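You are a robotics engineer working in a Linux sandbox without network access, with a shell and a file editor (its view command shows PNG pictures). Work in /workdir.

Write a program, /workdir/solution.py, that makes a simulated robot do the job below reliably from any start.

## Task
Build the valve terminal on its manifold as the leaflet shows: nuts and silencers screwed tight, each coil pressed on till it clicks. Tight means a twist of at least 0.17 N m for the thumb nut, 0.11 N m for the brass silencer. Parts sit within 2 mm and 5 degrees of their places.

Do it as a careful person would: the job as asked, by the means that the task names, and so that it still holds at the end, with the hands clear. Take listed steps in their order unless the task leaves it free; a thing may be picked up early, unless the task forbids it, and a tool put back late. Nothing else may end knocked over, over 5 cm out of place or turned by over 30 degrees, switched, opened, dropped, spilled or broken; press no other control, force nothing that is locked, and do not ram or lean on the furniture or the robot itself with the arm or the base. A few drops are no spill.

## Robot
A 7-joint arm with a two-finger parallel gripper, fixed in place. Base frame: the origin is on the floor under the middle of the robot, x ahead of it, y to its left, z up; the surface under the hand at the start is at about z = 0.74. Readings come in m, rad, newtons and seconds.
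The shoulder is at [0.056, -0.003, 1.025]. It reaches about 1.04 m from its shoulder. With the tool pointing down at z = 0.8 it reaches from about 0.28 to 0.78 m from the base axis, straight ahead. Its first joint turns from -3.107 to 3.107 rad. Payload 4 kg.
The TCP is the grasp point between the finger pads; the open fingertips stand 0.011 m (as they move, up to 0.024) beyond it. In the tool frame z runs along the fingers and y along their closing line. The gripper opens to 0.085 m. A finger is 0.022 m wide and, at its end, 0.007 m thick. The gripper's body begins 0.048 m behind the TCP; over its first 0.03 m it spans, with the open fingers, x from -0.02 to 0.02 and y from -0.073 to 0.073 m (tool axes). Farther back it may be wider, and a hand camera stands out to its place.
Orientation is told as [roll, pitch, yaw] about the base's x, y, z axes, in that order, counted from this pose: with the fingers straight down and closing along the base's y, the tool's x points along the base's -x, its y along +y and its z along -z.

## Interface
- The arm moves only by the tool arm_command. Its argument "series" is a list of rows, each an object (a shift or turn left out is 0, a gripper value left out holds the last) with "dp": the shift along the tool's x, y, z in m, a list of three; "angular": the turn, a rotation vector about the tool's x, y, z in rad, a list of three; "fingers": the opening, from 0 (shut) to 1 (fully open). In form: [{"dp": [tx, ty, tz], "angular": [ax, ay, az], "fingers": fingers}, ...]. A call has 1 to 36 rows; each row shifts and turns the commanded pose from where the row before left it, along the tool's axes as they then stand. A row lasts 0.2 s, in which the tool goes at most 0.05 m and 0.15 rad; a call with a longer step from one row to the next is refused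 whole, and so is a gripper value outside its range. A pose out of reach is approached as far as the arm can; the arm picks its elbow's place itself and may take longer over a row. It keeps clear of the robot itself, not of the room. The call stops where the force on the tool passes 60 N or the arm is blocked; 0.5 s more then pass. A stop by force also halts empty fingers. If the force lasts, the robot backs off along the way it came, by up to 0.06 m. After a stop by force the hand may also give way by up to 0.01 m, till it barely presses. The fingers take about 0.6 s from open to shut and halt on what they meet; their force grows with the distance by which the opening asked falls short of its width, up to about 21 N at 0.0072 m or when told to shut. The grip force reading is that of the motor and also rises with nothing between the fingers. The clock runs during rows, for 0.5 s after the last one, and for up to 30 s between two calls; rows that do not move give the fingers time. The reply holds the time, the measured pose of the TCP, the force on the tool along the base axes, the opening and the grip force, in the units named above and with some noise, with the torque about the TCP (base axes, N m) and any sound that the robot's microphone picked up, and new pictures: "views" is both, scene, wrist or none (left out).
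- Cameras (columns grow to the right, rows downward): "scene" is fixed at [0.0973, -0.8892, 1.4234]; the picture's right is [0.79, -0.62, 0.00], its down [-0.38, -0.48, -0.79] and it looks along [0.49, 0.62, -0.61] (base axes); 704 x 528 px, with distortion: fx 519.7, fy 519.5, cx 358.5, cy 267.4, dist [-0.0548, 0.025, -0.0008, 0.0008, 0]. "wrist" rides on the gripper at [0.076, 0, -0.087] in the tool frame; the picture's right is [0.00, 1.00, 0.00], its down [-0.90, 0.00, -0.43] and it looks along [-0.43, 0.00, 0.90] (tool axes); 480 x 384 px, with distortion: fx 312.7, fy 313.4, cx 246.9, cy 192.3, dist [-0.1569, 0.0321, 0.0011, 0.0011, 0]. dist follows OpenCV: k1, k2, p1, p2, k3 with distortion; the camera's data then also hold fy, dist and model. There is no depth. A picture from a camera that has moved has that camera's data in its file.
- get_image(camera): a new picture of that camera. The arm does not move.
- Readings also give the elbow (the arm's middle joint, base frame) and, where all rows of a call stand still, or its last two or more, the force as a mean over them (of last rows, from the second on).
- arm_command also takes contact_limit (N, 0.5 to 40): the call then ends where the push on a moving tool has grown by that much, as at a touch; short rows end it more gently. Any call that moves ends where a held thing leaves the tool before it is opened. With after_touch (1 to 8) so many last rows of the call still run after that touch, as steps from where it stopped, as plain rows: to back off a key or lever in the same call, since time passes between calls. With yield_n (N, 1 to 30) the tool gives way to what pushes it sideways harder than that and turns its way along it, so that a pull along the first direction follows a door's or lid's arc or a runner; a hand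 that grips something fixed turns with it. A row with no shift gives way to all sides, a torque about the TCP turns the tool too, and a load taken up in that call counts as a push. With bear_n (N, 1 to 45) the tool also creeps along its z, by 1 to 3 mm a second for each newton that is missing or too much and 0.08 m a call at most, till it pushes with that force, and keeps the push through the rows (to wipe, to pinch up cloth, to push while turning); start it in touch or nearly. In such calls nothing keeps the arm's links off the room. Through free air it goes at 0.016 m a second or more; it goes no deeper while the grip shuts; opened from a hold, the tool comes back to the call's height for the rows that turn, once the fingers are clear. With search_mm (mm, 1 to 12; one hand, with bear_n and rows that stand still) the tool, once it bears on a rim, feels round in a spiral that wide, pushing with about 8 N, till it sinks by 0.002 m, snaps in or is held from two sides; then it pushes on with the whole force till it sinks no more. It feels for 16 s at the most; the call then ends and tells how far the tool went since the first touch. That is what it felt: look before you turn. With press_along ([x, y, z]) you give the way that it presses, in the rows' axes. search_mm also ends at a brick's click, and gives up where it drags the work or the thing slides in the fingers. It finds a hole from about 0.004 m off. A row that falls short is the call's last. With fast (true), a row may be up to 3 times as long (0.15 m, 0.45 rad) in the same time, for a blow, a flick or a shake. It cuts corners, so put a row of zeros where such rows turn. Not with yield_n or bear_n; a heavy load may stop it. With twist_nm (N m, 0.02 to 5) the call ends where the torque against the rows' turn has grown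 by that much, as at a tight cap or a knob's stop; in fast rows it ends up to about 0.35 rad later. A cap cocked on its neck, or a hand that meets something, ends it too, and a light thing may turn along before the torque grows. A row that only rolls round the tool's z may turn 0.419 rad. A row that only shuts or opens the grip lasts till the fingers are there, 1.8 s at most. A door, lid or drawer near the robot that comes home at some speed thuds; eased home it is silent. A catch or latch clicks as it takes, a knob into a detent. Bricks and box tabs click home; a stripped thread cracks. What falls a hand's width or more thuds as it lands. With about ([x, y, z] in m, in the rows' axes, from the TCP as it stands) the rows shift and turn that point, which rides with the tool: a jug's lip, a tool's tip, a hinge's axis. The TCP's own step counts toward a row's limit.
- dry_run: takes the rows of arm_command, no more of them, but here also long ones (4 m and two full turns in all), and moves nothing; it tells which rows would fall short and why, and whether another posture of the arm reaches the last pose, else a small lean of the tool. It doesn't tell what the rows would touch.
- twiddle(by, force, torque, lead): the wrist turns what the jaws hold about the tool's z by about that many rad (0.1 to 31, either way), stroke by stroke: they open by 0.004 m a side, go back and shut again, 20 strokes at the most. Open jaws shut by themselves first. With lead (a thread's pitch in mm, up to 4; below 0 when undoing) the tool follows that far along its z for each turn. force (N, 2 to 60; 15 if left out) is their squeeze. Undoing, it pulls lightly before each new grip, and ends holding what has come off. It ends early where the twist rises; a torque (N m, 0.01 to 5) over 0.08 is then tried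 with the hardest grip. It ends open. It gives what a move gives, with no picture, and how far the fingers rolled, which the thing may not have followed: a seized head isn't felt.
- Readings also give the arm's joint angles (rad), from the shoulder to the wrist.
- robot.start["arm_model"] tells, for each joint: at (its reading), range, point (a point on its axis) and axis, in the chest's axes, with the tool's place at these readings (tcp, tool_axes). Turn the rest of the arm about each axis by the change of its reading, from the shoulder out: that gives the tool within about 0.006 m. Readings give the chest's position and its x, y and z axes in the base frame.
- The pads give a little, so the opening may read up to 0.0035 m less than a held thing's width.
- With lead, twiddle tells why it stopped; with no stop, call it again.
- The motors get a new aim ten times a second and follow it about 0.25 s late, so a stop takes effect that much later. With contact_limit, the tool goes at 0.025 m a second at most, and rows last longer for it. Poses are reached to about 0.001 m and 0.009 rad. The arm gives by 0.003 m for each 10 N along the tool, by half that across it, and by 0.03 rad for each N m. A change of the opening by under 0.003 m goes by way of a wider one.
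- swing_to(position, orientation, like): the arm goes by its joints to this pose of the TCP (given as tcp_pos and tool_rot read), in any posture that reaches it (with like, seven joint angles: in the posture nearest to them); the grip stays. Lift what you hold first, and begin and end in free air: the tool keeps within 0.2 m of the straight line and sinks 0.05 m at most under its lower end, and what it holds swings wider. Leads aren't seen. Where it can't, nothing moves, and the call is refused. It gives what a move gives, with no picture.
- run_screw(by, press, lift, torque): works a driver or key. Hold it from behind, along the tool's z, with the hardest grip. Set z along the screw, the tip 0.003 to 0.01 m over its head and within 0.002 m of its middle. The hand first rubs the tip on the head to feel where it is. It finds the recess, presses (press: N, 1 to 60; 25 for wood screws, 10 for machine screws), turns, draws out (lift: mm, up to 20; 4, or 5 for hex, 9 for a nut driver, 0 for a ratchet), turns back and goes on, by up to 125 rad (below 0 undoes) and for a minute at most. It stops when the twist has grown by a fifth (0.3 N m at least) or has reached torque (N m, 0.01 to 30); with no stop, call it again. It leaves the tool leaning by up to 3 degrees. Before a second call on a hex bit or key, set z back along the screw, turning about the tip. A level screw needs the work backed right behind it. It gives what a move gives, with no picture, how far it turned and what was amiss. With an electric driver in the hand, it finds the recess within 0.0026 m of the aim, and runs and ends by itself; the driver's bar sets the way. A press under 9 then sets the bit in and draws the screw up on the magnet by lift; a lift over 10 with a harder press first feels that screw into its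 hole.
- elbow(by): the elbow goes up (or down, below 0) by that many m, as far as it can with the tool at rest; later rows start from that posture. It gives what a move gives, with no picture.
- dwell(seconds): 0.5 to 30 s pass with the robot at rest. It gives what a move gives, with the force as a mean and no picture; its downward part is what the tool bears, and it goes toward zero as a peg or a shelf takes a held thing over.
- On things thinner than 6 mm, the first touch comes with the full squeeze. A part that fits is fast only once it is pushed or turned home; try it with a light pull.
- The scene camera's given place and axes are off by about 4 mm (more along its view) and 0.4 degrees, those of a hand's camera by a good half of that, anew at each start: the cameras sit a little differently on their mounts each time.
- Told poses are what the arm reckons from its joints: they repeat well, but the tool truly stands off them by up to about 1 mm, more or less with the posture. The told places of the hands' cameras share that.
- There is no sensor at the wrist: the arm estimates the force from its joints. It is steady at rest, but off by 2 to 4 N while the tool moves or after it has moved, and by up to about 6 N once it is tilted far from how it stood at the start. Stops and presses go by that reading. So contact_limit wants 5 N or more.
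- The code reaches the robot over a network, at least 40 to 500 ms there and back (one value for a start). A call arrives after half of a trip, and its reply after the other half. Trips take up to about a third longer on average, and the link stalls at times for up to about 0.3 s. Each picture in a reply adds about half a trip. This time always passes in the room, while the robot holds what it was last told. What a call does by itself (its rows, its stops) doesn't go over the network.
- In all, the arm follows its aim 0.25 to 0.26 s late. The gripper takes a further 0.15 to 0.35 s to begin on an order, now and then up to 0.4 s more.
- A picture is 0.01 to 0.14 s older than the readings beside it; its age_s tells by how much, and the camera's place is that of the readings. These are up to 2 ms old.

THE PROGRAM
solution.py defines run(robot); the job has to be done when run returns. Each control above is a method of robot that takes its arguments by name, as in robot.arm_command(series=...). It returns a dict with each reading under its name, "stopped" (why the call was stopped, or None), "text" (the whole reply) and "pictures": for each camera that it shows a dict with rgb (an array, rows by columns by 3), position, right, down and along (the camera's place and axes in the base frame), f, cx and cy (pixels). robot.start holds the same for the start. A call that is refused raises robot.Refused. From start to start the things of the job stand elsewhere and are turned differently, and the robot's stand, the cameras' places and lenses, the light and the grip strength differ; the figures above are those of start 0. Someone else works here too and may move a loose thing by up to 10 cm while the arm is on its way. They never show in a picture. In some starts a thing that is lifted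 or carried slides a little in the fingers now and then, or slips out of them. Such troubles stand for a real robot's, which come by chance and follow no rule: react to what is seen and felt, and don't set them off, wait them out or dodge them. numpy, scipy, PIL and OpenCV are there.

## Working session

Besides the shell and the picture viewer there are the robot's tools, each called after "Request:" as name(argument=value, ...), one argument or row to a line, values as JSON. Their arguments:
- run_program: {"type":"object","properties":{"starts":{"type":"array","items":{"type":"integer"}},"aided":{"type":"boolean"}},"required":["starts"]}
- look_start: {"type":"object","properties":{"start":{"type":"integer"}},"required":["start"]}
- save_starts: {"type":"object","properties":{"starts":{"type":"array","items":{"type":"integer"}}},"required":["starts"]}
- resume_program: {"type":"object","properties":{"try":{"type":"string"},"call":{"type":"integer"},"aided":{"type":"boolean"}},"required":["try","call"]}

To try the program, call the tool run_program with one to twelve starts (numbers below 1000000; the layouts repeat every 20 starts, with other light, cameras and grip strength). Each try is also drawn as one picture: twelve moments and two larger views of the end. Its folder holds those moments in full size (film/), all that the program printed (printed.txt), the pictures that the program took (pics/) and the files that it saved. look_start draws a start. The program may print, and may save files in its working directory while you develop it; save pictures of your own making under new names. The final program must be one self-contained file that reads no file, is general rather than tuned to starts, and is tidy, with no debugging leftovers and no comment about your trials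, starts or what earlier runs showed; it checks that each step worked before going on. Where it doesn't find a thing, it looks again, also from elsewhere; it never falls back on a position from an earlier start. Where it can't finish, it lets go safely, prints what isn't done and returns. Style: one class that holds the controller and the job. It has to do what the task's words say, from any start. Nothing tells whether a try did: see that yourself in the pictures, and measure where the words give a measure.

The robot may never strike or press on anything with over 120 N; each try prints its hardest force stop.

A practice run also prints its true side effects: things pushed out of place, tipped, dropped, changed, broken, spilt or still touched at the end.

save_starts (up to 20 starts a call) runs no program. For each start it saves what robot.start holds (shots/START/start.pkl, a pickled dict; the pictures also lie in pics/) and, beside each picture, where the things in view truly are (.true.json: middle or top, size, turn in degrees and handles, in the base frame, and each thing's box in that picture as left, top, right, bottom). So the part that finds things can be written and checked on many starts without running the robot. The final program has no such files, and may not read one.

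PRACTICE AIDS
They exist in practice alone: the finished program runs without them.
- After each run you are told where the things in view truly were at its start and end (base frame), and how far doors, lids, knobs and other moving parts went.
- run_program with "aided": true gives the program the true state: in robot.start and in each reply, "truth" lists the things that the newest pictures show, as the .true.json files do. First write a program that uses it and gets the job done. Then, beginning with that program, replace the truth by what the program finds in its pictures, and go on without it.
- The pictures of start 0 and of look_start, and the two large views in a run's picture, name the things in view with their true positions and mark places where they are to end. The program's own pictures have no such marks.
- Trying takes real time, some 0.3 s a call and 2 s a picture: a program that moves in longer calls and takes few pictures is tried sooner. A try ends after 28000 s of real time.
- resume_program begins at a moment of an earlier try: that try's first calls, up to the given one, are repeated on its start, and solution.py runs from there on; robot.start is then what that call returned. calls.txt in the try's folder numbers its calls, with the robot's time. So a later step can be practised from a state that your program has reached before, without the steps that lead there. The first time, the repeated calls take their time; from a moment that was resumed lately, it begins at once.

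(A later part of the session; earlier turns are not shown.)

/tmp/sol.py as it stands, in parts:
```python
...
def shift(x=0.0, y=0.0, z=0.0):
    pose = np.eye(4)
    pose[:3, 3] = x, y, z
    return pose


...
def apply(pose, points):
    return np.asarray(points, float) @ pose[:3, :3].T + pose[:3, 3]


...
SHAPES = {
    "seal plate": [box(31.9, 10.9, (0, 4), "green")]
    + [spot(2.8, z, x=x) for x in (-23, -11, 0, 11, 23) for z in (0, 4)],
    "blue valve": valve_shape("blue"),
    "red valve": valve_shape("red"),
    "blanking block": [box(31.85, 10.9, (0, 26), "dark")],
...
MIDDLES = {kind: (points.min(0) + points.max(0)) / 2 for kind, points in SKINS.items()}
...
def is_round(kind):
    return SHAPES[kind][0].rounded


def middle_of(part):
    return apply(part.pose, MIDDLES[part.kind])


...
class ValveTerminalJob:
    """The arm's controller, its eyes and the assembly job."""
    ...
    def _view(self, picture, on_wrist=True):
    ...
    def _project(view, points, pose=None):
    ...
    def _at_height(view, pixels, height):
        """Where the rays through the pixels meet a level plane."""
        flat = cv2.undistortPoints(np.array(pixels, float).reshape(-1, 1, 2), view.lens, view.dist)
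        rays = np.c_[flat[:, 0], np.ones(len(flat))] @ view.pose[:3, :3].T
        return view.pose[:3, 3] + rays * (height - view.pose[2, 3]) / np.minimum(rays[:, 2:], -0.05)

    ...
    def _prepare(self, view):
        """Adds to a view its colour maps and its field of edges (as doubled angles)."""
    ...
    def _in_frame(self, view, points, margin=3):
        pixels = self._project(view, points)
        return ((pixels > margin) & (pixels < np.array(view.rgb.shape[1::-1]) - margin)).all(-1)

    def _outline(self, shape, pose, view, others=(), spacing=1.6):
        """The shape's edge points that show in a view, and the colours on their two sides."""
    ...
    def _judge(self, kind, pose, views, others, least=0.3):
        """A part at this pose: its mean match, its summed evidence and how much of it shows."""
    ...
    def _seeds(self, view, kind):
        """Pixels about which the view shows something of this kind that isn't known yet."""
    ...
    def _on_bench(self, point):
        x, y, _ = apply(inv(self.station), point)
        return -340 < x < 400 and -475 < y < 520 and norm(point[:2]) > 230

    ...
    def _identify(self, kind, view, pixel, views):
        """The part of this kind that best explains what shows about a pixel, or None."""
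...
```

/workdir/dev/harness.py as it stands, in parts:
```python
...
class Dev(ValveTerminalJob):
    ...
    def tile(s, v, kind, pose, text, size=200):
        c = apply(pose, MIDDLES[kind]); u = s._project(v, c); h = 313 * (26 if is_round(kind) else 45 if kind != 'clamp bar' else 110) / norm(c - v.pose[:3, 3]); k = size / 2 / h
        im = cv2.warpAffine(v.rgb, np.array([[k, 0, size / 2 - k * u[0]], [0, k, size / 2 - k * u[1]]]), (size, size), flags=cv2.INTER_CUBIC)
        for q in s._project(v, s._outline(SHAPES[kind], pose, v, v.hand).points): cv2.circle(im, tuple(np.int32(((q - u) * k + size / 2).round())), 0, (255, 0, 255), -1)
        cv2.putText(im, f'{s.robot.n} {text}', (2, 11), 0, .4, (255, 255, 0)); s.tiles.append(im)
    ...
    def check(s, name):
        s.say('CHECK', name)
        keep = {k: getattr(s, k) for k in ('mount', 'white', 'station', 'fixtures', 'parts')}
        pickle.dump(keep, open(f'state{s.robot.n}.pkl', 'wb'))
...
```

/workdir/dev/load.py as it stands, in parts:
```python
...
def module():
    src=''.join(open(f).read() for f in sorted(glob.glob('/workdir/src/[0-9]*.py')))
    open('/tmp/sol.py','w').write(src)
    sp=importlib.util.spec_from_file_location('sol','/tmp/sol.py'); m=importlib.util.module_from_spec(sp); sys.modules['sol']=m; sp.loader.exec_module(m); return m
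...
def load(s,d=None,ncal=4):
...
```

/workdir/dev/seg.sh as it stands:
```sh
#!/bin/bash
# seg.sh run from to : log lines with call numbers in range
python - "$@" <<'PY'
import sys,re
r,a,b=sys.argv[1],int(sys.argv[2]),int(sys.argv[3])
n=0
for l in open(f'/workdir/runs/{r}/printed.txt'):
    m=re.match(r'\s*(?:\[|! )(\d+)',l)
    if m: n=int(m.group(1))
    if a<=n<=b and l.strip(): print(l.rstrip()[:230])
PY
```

```bash
cd /workdir; cat > dev/errs.py <<'EOF'
import re,sys,glob,numpy as np
for d in sys.argv[1:]:
    L=open(d+'/printed.txt').read().splitlines()
    if not L: continue
    def vec(s): return np.array(s.split(),float)
    seat=[vec(m.group(1)) for l in L if 'seated' in l for m in [re.search(r'true\[(.*?)\]',l)] if m]
    f=np.mean(seat,0)[:2]; out=[]; kind=None
    for i,l in enumerate(L):
        m=re.search(r'plan (\w+)',l)
        if m: kind=m.group(1)[:3]; final='final' in l
        m=re.search(r'hand ([\d.]+) \[(.*?)\] true\[(.*?)\]',l)
        if m and final:
            m2=re.search(r'lower (\S+) xy \[(.*?)\]',' '.join(L[i+1:i+3]))
            if m2:
                e=vec(m.group(3))[:2]-f+vec(m2.group(2)); out.append(f'{kind}{np.linalg.norm(e):.1f}'+('H' if float(m2.group(1))>2.2 else ''))
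    print(d[5:],'frame',f.round(1),' '.join(out))
EOF
python dev/errs.py runs/016* runs/019*; dev/seg.sh 019_start5 595 660 | grep -v "^ *!"; dev/seg.sh 019_start8 345 360; dev/seg.sh 019_start16 40 50;  dev/seg.sh 019_start16 570 690
```

```text
016_start0 frame [-0.5  0.5] sea0.3 sea0.2 sea1.2 sea1.1 sea0.1 blu0.7 red1.0 bla0.3 blu0.9 red0.8 cla0.6 thu0.7 thu0.7 sol1.0 sol0.6 sol0.5
016_start16 frame [ 0.6 -0.7] sea0.6 sea0.3 sea0.6 sea0.1 sea0.1 blu0.4 red0.3 bla0.2 blu0.2 red0.6 cla0.7 thu0.8 thu0.4 sol0.5 sol0.6 sol0.5
016_start2 frame [-0.1 -0.4] sea0.3 sea0.5 sea0.7 sea0.3 sea1.3 blu0.8H red0.3 bla0.8 blu0.4 red0.5 cla0.6 thu0.7 thu0.9 sol0.5 sol0.4 sol0.6
016_start3 frame [-0.  0.] sea0.3 sea0.2 sea0.3 sea0.1 sea0.2 blu0.6 red0.5 bla0.1 blu0.3 red0.5 cla0.8 thu0.3 thu0.2 thu0.9H sol0.2 sol0.3 sol0.8
016_start6 frame [0.3 0.4] sea0.4 sea0.2 sea0.4 sea0.5 sea0.6 blu0.4 red0.1 bla0.9 blu0.3 red0.5 cla0.9 thu0.7 thu0.7 sol0.4 sol0.2 sol0.7
016_start9 frame [-0.7 -0.5] sea0.9 sea0.6 sea1.0 sea0.2 sea0.7 blu0.7 red0.3 bla1.0 blu0.6 red0.2 cla0.2 thu0.7 thu0.3 sol0.4 sol0.8 sol0.7
019_start10 frame [-1.7  0.3] sea0.0 sea0.3 sea0.8 sea0.8 sea0.3 blu1.0 red0.5 bla0.8 blu0.8 red0.7 cla1.1 thu1.6H thu4.2 thu2.1 thu0.6 thu0.8 thu0.3 thu0.7H sol0.3 sol0.7 sol0.9
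019_start16 frame [ 0.6 -0.6] sea0.4 sea0.3 sea0.5 sea0.3 sea0.9 blu0.9 red0.2 bla0.2 blu0.4 red0.3 cla0.7 thu0.3 thu0.6 sol0.3 sol0.9 sol1.0
019_start5 frame [ 0.4 -0.2] sea0.9 sea0.2 sea0.8 sea0.7 sea0.5 blu0.6 red0.9 bla0.4 blu0.3 red0.6 cla0.5 thu0.6 thu0.6 sol0.2 sol0.4 sol1.0
019_start8 frame [0.2 0. ] sea0.6 sea0.6 sea0.6 sea0.3 sea0.3 blu0.6 red0.8 bla0.1 blu0.1 red0.4 cla0.5 thu0.6 thu0.4 sol0.3 sol0.6 sol0.3
[610 1290] seated True 0.83 [-0.   0.7  0.2]
[610 1290] CHECK tight
[629 1324] NEAR brass silencer []
[629 1324] SEARCH brass silencer
[350 646] plan thumb nut [384. 176. 749.] tilt 0.0 m0.79 final c0.9 w24/42 a[ 0.  0. 10.] p0
[353 651]   hover False
[353 651] pick False w42.0 False
[353 651] NOPICK thumb nut
[356 656] plan thumb nut [372. 245. 749.] tilt 0.0 m0.82 final c0.6 w24/42 a[ 0.  0. 10.] p0
[359 661]   hover True true[-0.3  0.2 -0.1] t0
[47 74] stock [('seal ', 0.69, 0.0), ('seal ', 0.7, 0.0), ('seal ', 0.69, 0.0), ('seal ', 0.7, 0.0), ('seal ', 0.7, 0.0), ('brass', 0.73, 90.0)] 19
[47 74] CHECK stock
[50 109] plan seal plate [678. 172. 758.] tilt 0.0 m0.71 final c3.8 w22/40 a[-14.   0.   3.] p0
[571 1192]   shut w20.0 g27.7 tip764.8 (2.2, False) [-0.7, 0.2, 3.5]
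[572 1194] pick True w20.0 [-0.1  0.   0. ]
[575 1199]   hand 0.59 [-0.  -0.1  0.3]
[579 1205]   lower 2.5 xy [0.4 0.5] [-1.0, -1.2, 1.0] True
[579 1205] HIGH brass silencer 2.5
     ! 581 arm_command ['the tool went since the first touch: [-0.0004, 0.0001, -0.0001]']
[584 1231] NOTFAST brass silencer
[588 1245] NOTFAST brass silencer
[589 1250]   thread False False
[593 1259]   hand 0.70 [-1.  -0.3  0.7]
[596 1264]   lower -1.3 xy [-1.4 -0.7] [-3.2, -1.1, 3.6] True
[600 1272]   thread True 2.6
[617 1316] CHECK brass silencer
     ! 636 twiddle ['fingers rolled: 0.0', 'strokes: 2', 'stopped: the twist at the wrist rose to the torque asked for']
[640 1384] seated True 0.84 [-0.6  0.6  0.2]
[640 1384] CHECK tight
[647 1398] plan brass silencer [ 438. -157.  750.] tilt 90.0 m0.73 final None
[647 1398] plan brass silencer [ 438. -157.  750.] tilt 90.0 m0.73 stage c6.7 w20/38 a[ 3.  0. 29.] p60
[650 1408]   hover True
[653 1415]   shut w19.6 g27.8 tip746.8 (-0.3, False) [-0.8, -1.5, -0.2]
[654 1416] pick True w19.6 [-0.2  0.  -0. ]
[657 1426]   hand 0.77 [-0.6 -0.2 -1. ]
[661 1433]   lower 0.8 xy [ 0.3 -0.4] [-1.4, -2.9, 0.0] True
[667 1444] plan brass silencer [370. 332. 761.] tilt 0.0 m0.88 final c0.0 w20/38 a[-0.  0. 28.] p0
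[670 1450]   hover True
[673 1456]   shut w20.0 g27.7 tip764.6 (1.7, False) [-0.7, 0.5, 1.1]
[674 1458] pick True w20.0 [ 0.1  0.  -0.2]
[677 1465]   hand 0.69 [-0.7 -0.3  0.7]
[681 1471]   lower -0.0 xy [0.1 0.2] [-1.3, 0.2, 5.4] False
[684 1477]   thread True 2.5
```

```bash
cd /workdir; dev/seg.sh 019_start5 660 700; python - <<'EOF'
import pickle,sys,numpy as np
sys.path.insert(0,'/workdir')
import solution as S
np.set_printoptions(suppress=True,precision=1)
d=pickle.load(open('/workdir/runs/019_start5/snaps.pkl','rb'))
for s in d['snaps']:
    if 605<s['n']<690 or s['n']==50: print(s['n'],s['k'],s['tool'][:3,3].round(),[(p['pose'][:3,3].round(),round(p['match'],2),p['built']) for p in s['parts'] if 'brass' in p['kind'] and not p['built']])
EOF
ls runs/019_start5/pics | tail -60 | grep png | tr '\n' ' '
```

```text
[668 1386] plan brass silencer [ 416. -179.  750.] tilt 90.0 m0.76 final None
[668 1386] plan brass silencer [ 416. -179.  750.] tilt 90.0 m0.76 stage c3.5 w20/38 a[ 1.  0. 28.] p60
[671 1397]   hover True
[674 1404]   shut w20.0 g20.3 tip745.7 (0.2, False) [0.0, 0.1, 0.3]
[675 1406] pick True w20.0 [-0.2  0.   1. ]
[678 1414]   hand 0.79 [ 0.1 -0.1 -0.8]
[681 1420]   lower 1.0 xy [ 0.4 -0.3] [-0.3, 1.9, 1.5] True
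[687 1429] plan brass silencer [369. 331. 761.] tilt 0.0 m0.86 final c0.0 w20/38 a[-0.  0. 28.] p0
[690 1435]   hover True
[693 1442]   shut w20.0 g20.5 tip764.1 (-0.1, False) [-0.6, 0.0, 0.1]
[694 1444] pick True w20.0 [-0.2  0.  -0.6]
[697 1449]   hand 0.74 [-0.  -0.1  0.5]
50 16 [676. 264. 865.] [(array([432., 320., 740.]), np.float64(0.83), False), (array([374., -70., 740.]), np.float64(0.85), False)]
610 92 [577. 358. 866.] [(array([374., -70., 740.]), np.float64(0.89), False)]
614 93 [364. -76. 869.] [(array([374., -70., 740.]), np.float64(0.89), False)]
617 94 [375. -57. 869.] [(array([374., -70., 740.]), np.float64(0.89), False)]
620 95 [375. -78. 930.] []
623 96 [382. -67. 930.] []
626 97 [316. -27. 987.] []
629 98 [371. -78. 882.] []
632 99 [382. 228. 948.] []
635 100 [381. 418. 948.] []
638 101 [375. 604. 948.] []
641 102 [530. 583. 940.] []
644 103 [679. 510. 926.] []
647 104 [584. 398. 944.] []
650 105 [639.  11. 947.] []
653 106 [ 728. -109.  945.] []
656 107 [ 600. -169.  947.] []
659 108 [ 410. -168.  947.] []
662 109 [408.  29. 947.] []
665 110 [ 404. -175.  858.] [(array([ 408., -160.,  750.]), np.float64(0.69), False)]
668 111 [ 416. -192.  858.] [(array([ 408., -160.,  750.]), np.float64(0.69), False)]
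671 112 [ 431. -216.  809.] [(array([ 408., -160.,  750.]), np.float64(0.76), False)]
678 113 [355. 346. 803.] [(array([ 409., -160.,  750.]), np.float64(0.76), False)]
687 114 [366. 342. 869.] [(array([370., 330., 741.]), np.float64(0.76), False)]
608_wrist.png 611_wrist.png 614_wrist.png 621_wrist.png 668_wrist.png 672_wrist.png 675_wrist.png 678_wrist.png 681_wrist.png 684_wrist.png 687_wrist.png 690_wrist.png 694_wrist.png 697_wrist.png 700_wrist.png 703_wrist.png 706_wrist.png 709_wrist.png 712_wrist.png 715_wrist.png 718_wrist.png 721_wrist.png 724_wrist.png 727_wrist.png 730_wrist.png 738_wrist.png 747_wrist.png 750_wrist.png 757_wrist.png 806_wrist.png 
```

```bash
cd /workdir; python - <<'EOF'
import glob,cv2,numpy as np
F=sorted(glob.glob('/workdir/runs/019_start5/pics/*wrist.png'))
print(len(F),[f[-13:-10] for f in F[88:100]])
ims=[cv2.imread(f) for f in [F[9],F[10],F[11]]+F[93:99]]
cv2.imwrite('/tmp/m.png',np.vstack([np.hstack(ims[i:i+3]) for i in (0,3,6)]))
EOF
```

```text
118 ['608', '611', '614', '621', '668', '672', '675', '678', '681', '684', '687', '690']
```

View /tmp/m.png

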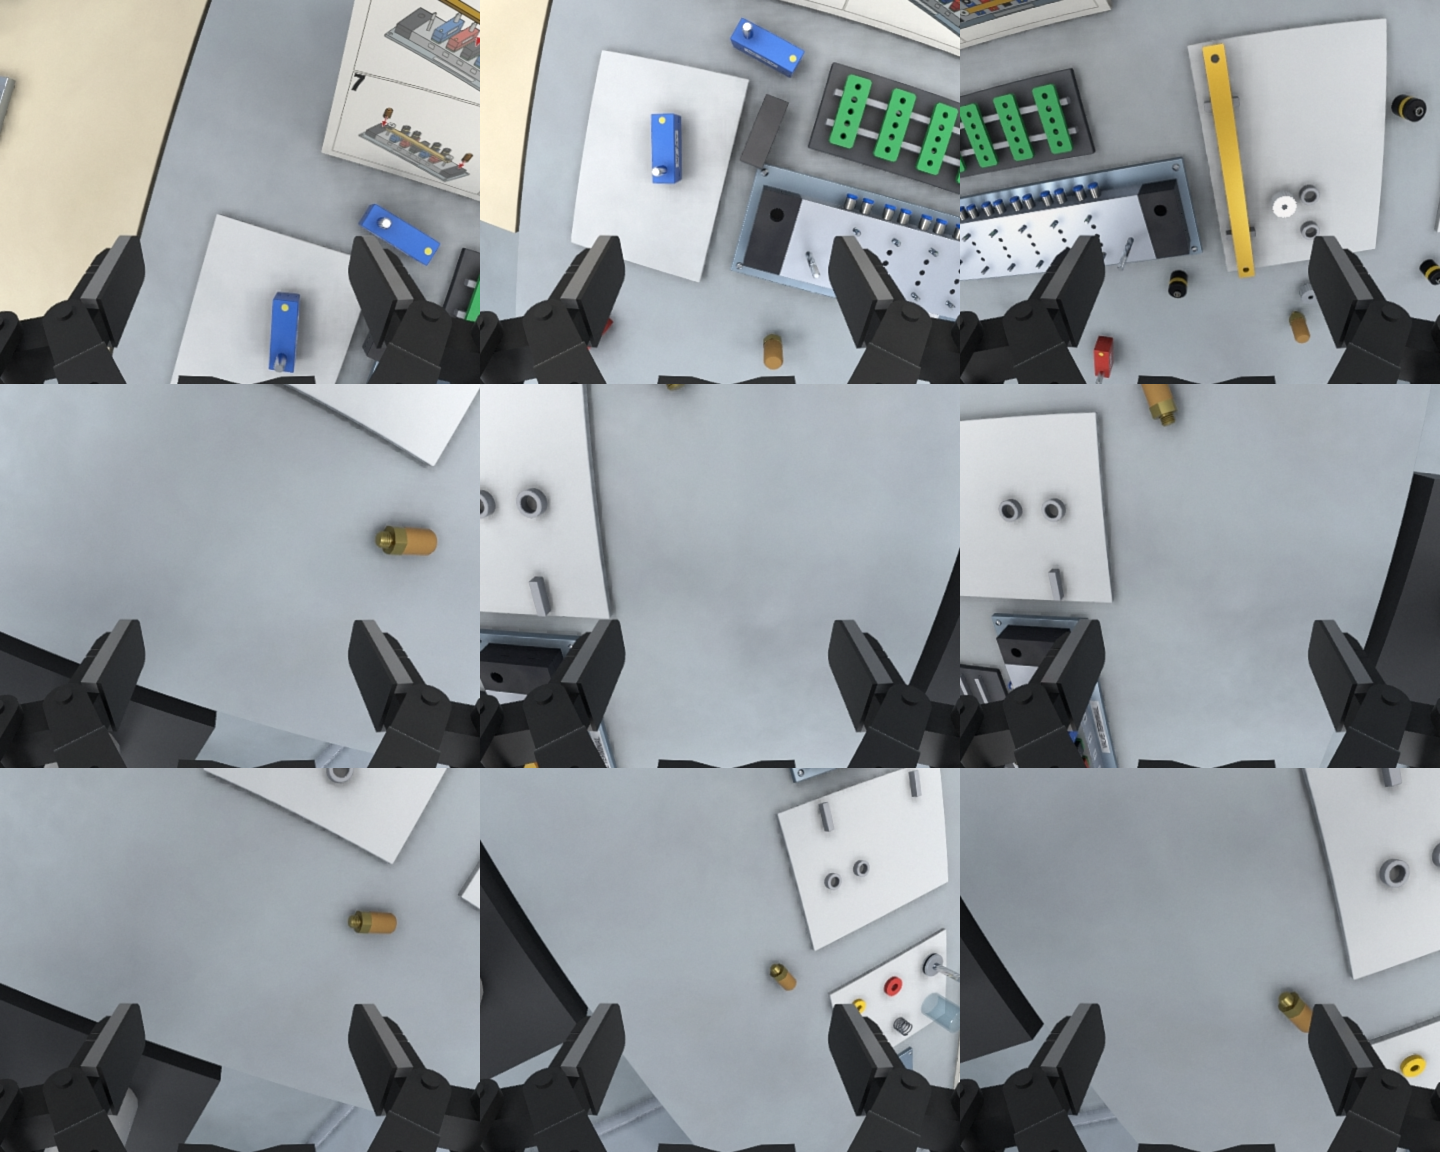

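```bash
cd /workdir; cat > dev/rep.py <<'EOF'
"""Rebuild views and the map from a try's snaps.pkl."""
import pickle,sys,glob,json,cv2,time,numpy as np,types
sys.path.insert(0,'/workdir')
S=types.ModuleType('S'); exec(''.join(open(f).read() for f in sorted(glob.glob('/workdir/src/[0-9]*.py'))),S.__dict__)
from types import SimpleNamespace as R
np.set_printoptions(suppress=True,precision=2,linewidth=200)
class Run:
    def __init__(s,name):
        s.dir='/workdir/runs/'+name; s.d=d=pickle.load(open(s.dir+'/snaps.pkl','rb')); s.snaps=d['snaps']
        s.files=sorted(glob.glob(s.dir+'/pics/*wrist.png'),key=lambda f:int(f.split('/')[-1].split('_')[0]))[-len(s.snaps):]
        s.j=j=S.ValveTerminalJob.__new__(S.ValveTerminalJob); j.held=None; j.parts=[]
        for k in ('mount','white','station','fixtures'): setattr(j,k,d[k])
    def index(s,n): return min(range(len(s.snaps)),key=lambda i:abs(s.snaps[i]['n']-n))
    def view(s,n):
        i=s.index(n); sn=s.snaps[i]; f=s.files[i]; c=json.load(open(f[:-3]+'json')); c=c.get('camera',c)
        c['rgb']=cv2.imread(f)[...,::-1].copy(); s.j.tool=sn['tool']; s.j.opening=sn['opening']
        v=s.j._view(c); assert np.abs(v.told-sn['told']).max()<1, (v.told,sn['told']); v.told=sn['told']; v.pose=v.told@s.j.mount; s.j._prepare(v); return v
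    def map(s,n):
        s.j.parts=[R(**p,tries=0,failed=[],merit=0,shown=1) for p in s.snaps[s.index(n)]['parts']]; return s.j
def deg(p): return round(float(np.degrees(np.arccos(np.clip(p[2,2],-1,1)))),1)
def desc(p): return p and f'{p.kind[:6]} {S.middle_of(p).round(1)} t{deg(p.pose)} m{p.match:.2f} merit{p.merit:.0f} sh{p.shown:.1f}'
def tile(j,v,kind,pose,size=240,text=''):
    c=S.apply(pose,S.MIDDLES[kind]); u=j._project(v,c); h=313*(36 if S.is_round(kind) else 50 if kind!='clamp bar' else 130)/np.linalg.norm(c-v.pose[:3,3]); k=size/2/h
    im=cv2.warpAffine(v.rgb,np.array([[k,0,size/2-k*u[0]],[0,k,size/2-k*u[1]]]),(size,size),flags=cv2.INTER_CUBIC)
    for q in j._project(v,j._outline(S.SHAPES[kind],pose,v,v.hand).points): cv2.circle(im,tuple(np.int32(((q-u)*k+size/2).round())),0,(255,0,255),-1)
    cv2.putText(im,text,(2,11),0,.4,(255,255,0)); return im
def sheet(T,path='/tmp/m.png',w=6):
    T=list(T); T+=[0*T[0]]*(-len(T)%w); cv2.imwrite(path,np.vstack([np.hstack(T[i:i+w]) for i in range(0,len(T),w)])[...,::-1])
EOF
cat > /tmp/t.py <<'EOF'
from rep import *
r=Run('019_start5'); j=r.map(620); V=[r.view(n) for n in (614,617,620,623,626,629)]
k='brass silencer'
for i,v in enumerate(V):
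    for heat,px in j._seeds(v,k):
        pt=j._at_height(v,px,754)[0]; print(i,round(heat,2),px,pt,j._on_bench(pt),np.linalg.norm(pt-v.pose[:3,3]).round())
        print('   ',desc(j._identify(k,v,px,V)))
p=[p for p in r.map(671).parts if p.kind==k and not p.built][0]
T=[tile(j,v,k,p.pose) for v in V]
for v in V: print(desc(j._judge(k,p.pose,[v],[])), v.maps['brown'].max())
T+=[cv2.resize(np.uint8(255*np.dstack([v.maps['brown'],v.maps['yellow'],v.maps['red']])),(240,240)) for v in V]
for sn in r.snaps:
    if 50<sn['n']<612:
        v=r.view(sn['n']); c=np.array([374,-70,761.])
        if j._in_frame(v,c,10) and (c-v.pose[:3,3])@v.pose[:3,2]>0: T.append(tile(j,v,k,S.shift(374,-70,740),text=str(sn['n'])))
sheet(T[:30])
EOF
cd dev; PYTHONPATH=. python /tmp/t.py
```

```text
Traceback (most recent call last):
  File "/tmp/t.py", line 1, in <module>
    from rep import *
  File "/workdir/dev/rep.py", line 2, in <module>
    import pickle,sys,glob,json,cv2,time,numpy as np,types
ModuleNotFoundError: No module named 'cv2'
```

View /tmp/m.png

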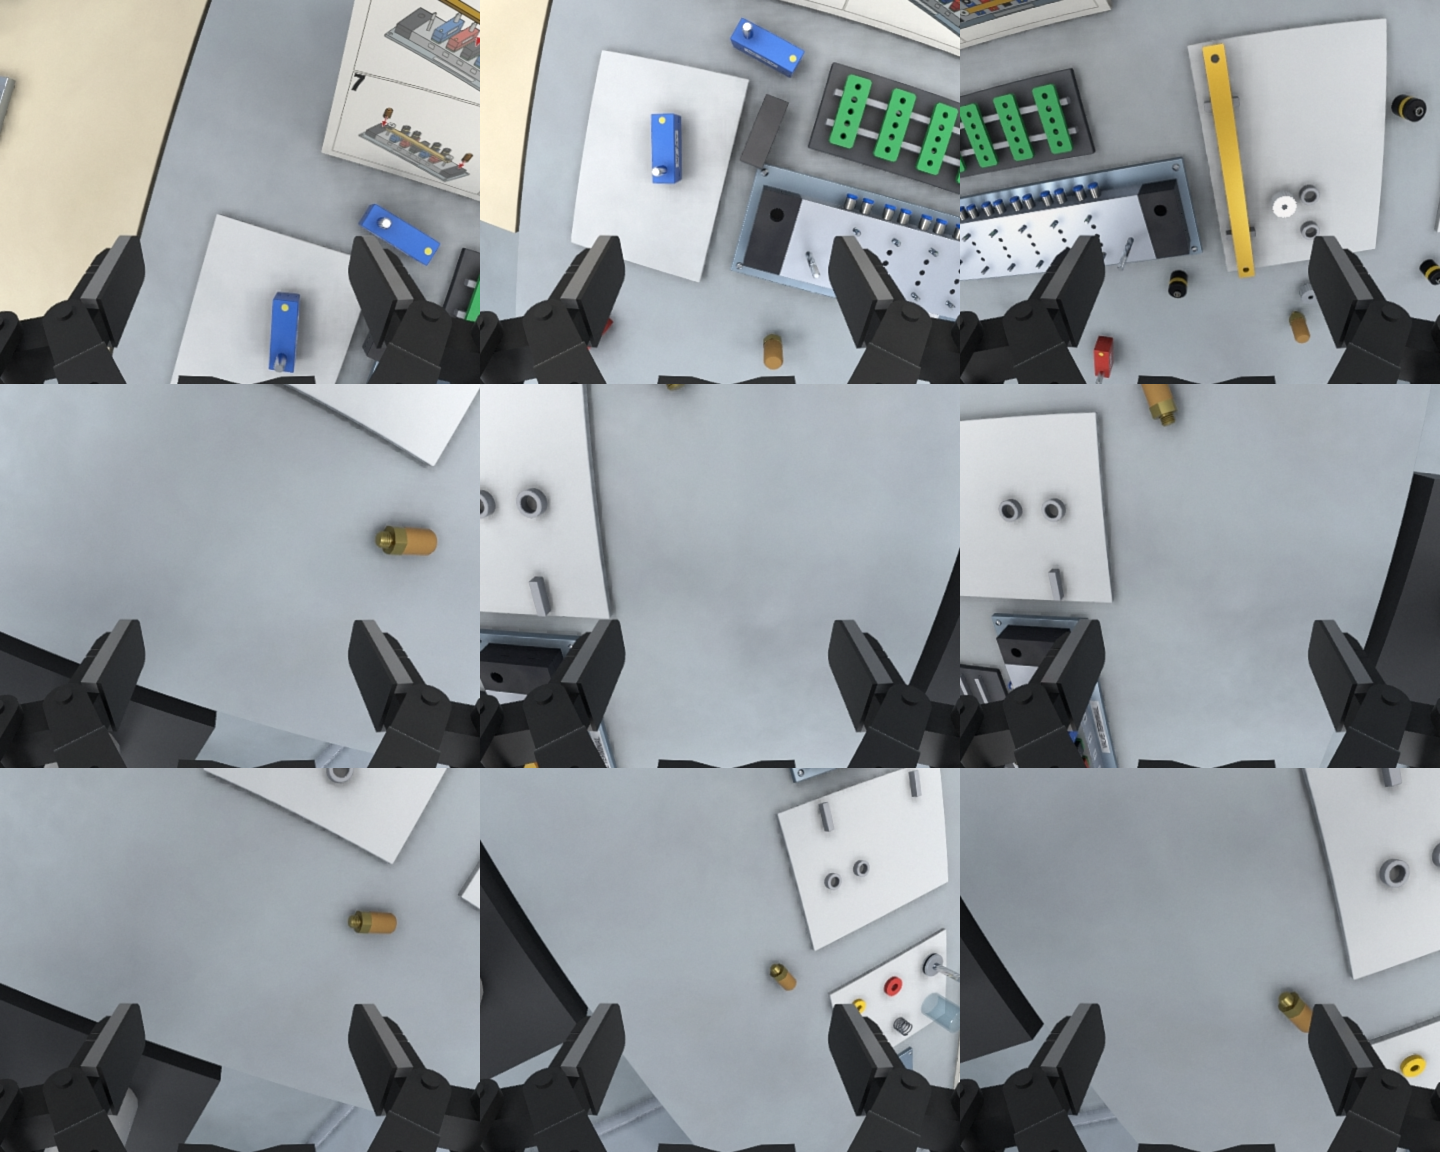

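```bash
cd /workdir && ls && wc -l src/*.py && cat dev/build.sh
```

```text
dev
pics
runs
shots
solution.py
src
start0
  389 src/1_head.py
  397 src/2_arm.py
  421 src/3_parts.py
  291 src/4_hand.py
  217 src/5_job.py
 1715 total
#!/bin/bash
# usage: build.sh [extra.py|-] [state.pkl]   -> dev solution with logging
cd /workdir
cat src/[0-9]*.py dev/harness.py > solution.py
if [ -n "$1" ] && [ "$1" != "-" ]; then cat $1 >> solution.py; fi
if [ -n "$2" ]; then python -c "
import base64,zlib,sys
print('STATE=%r'%base64.b64encode(zlib.compress(open('$2','rb').read())).decode())" >> solution.py; fi
python -m pyflakes solution.py 2>/dev/null | head; python -c "import ast;ast.parse(open('solution.py').read())"
```

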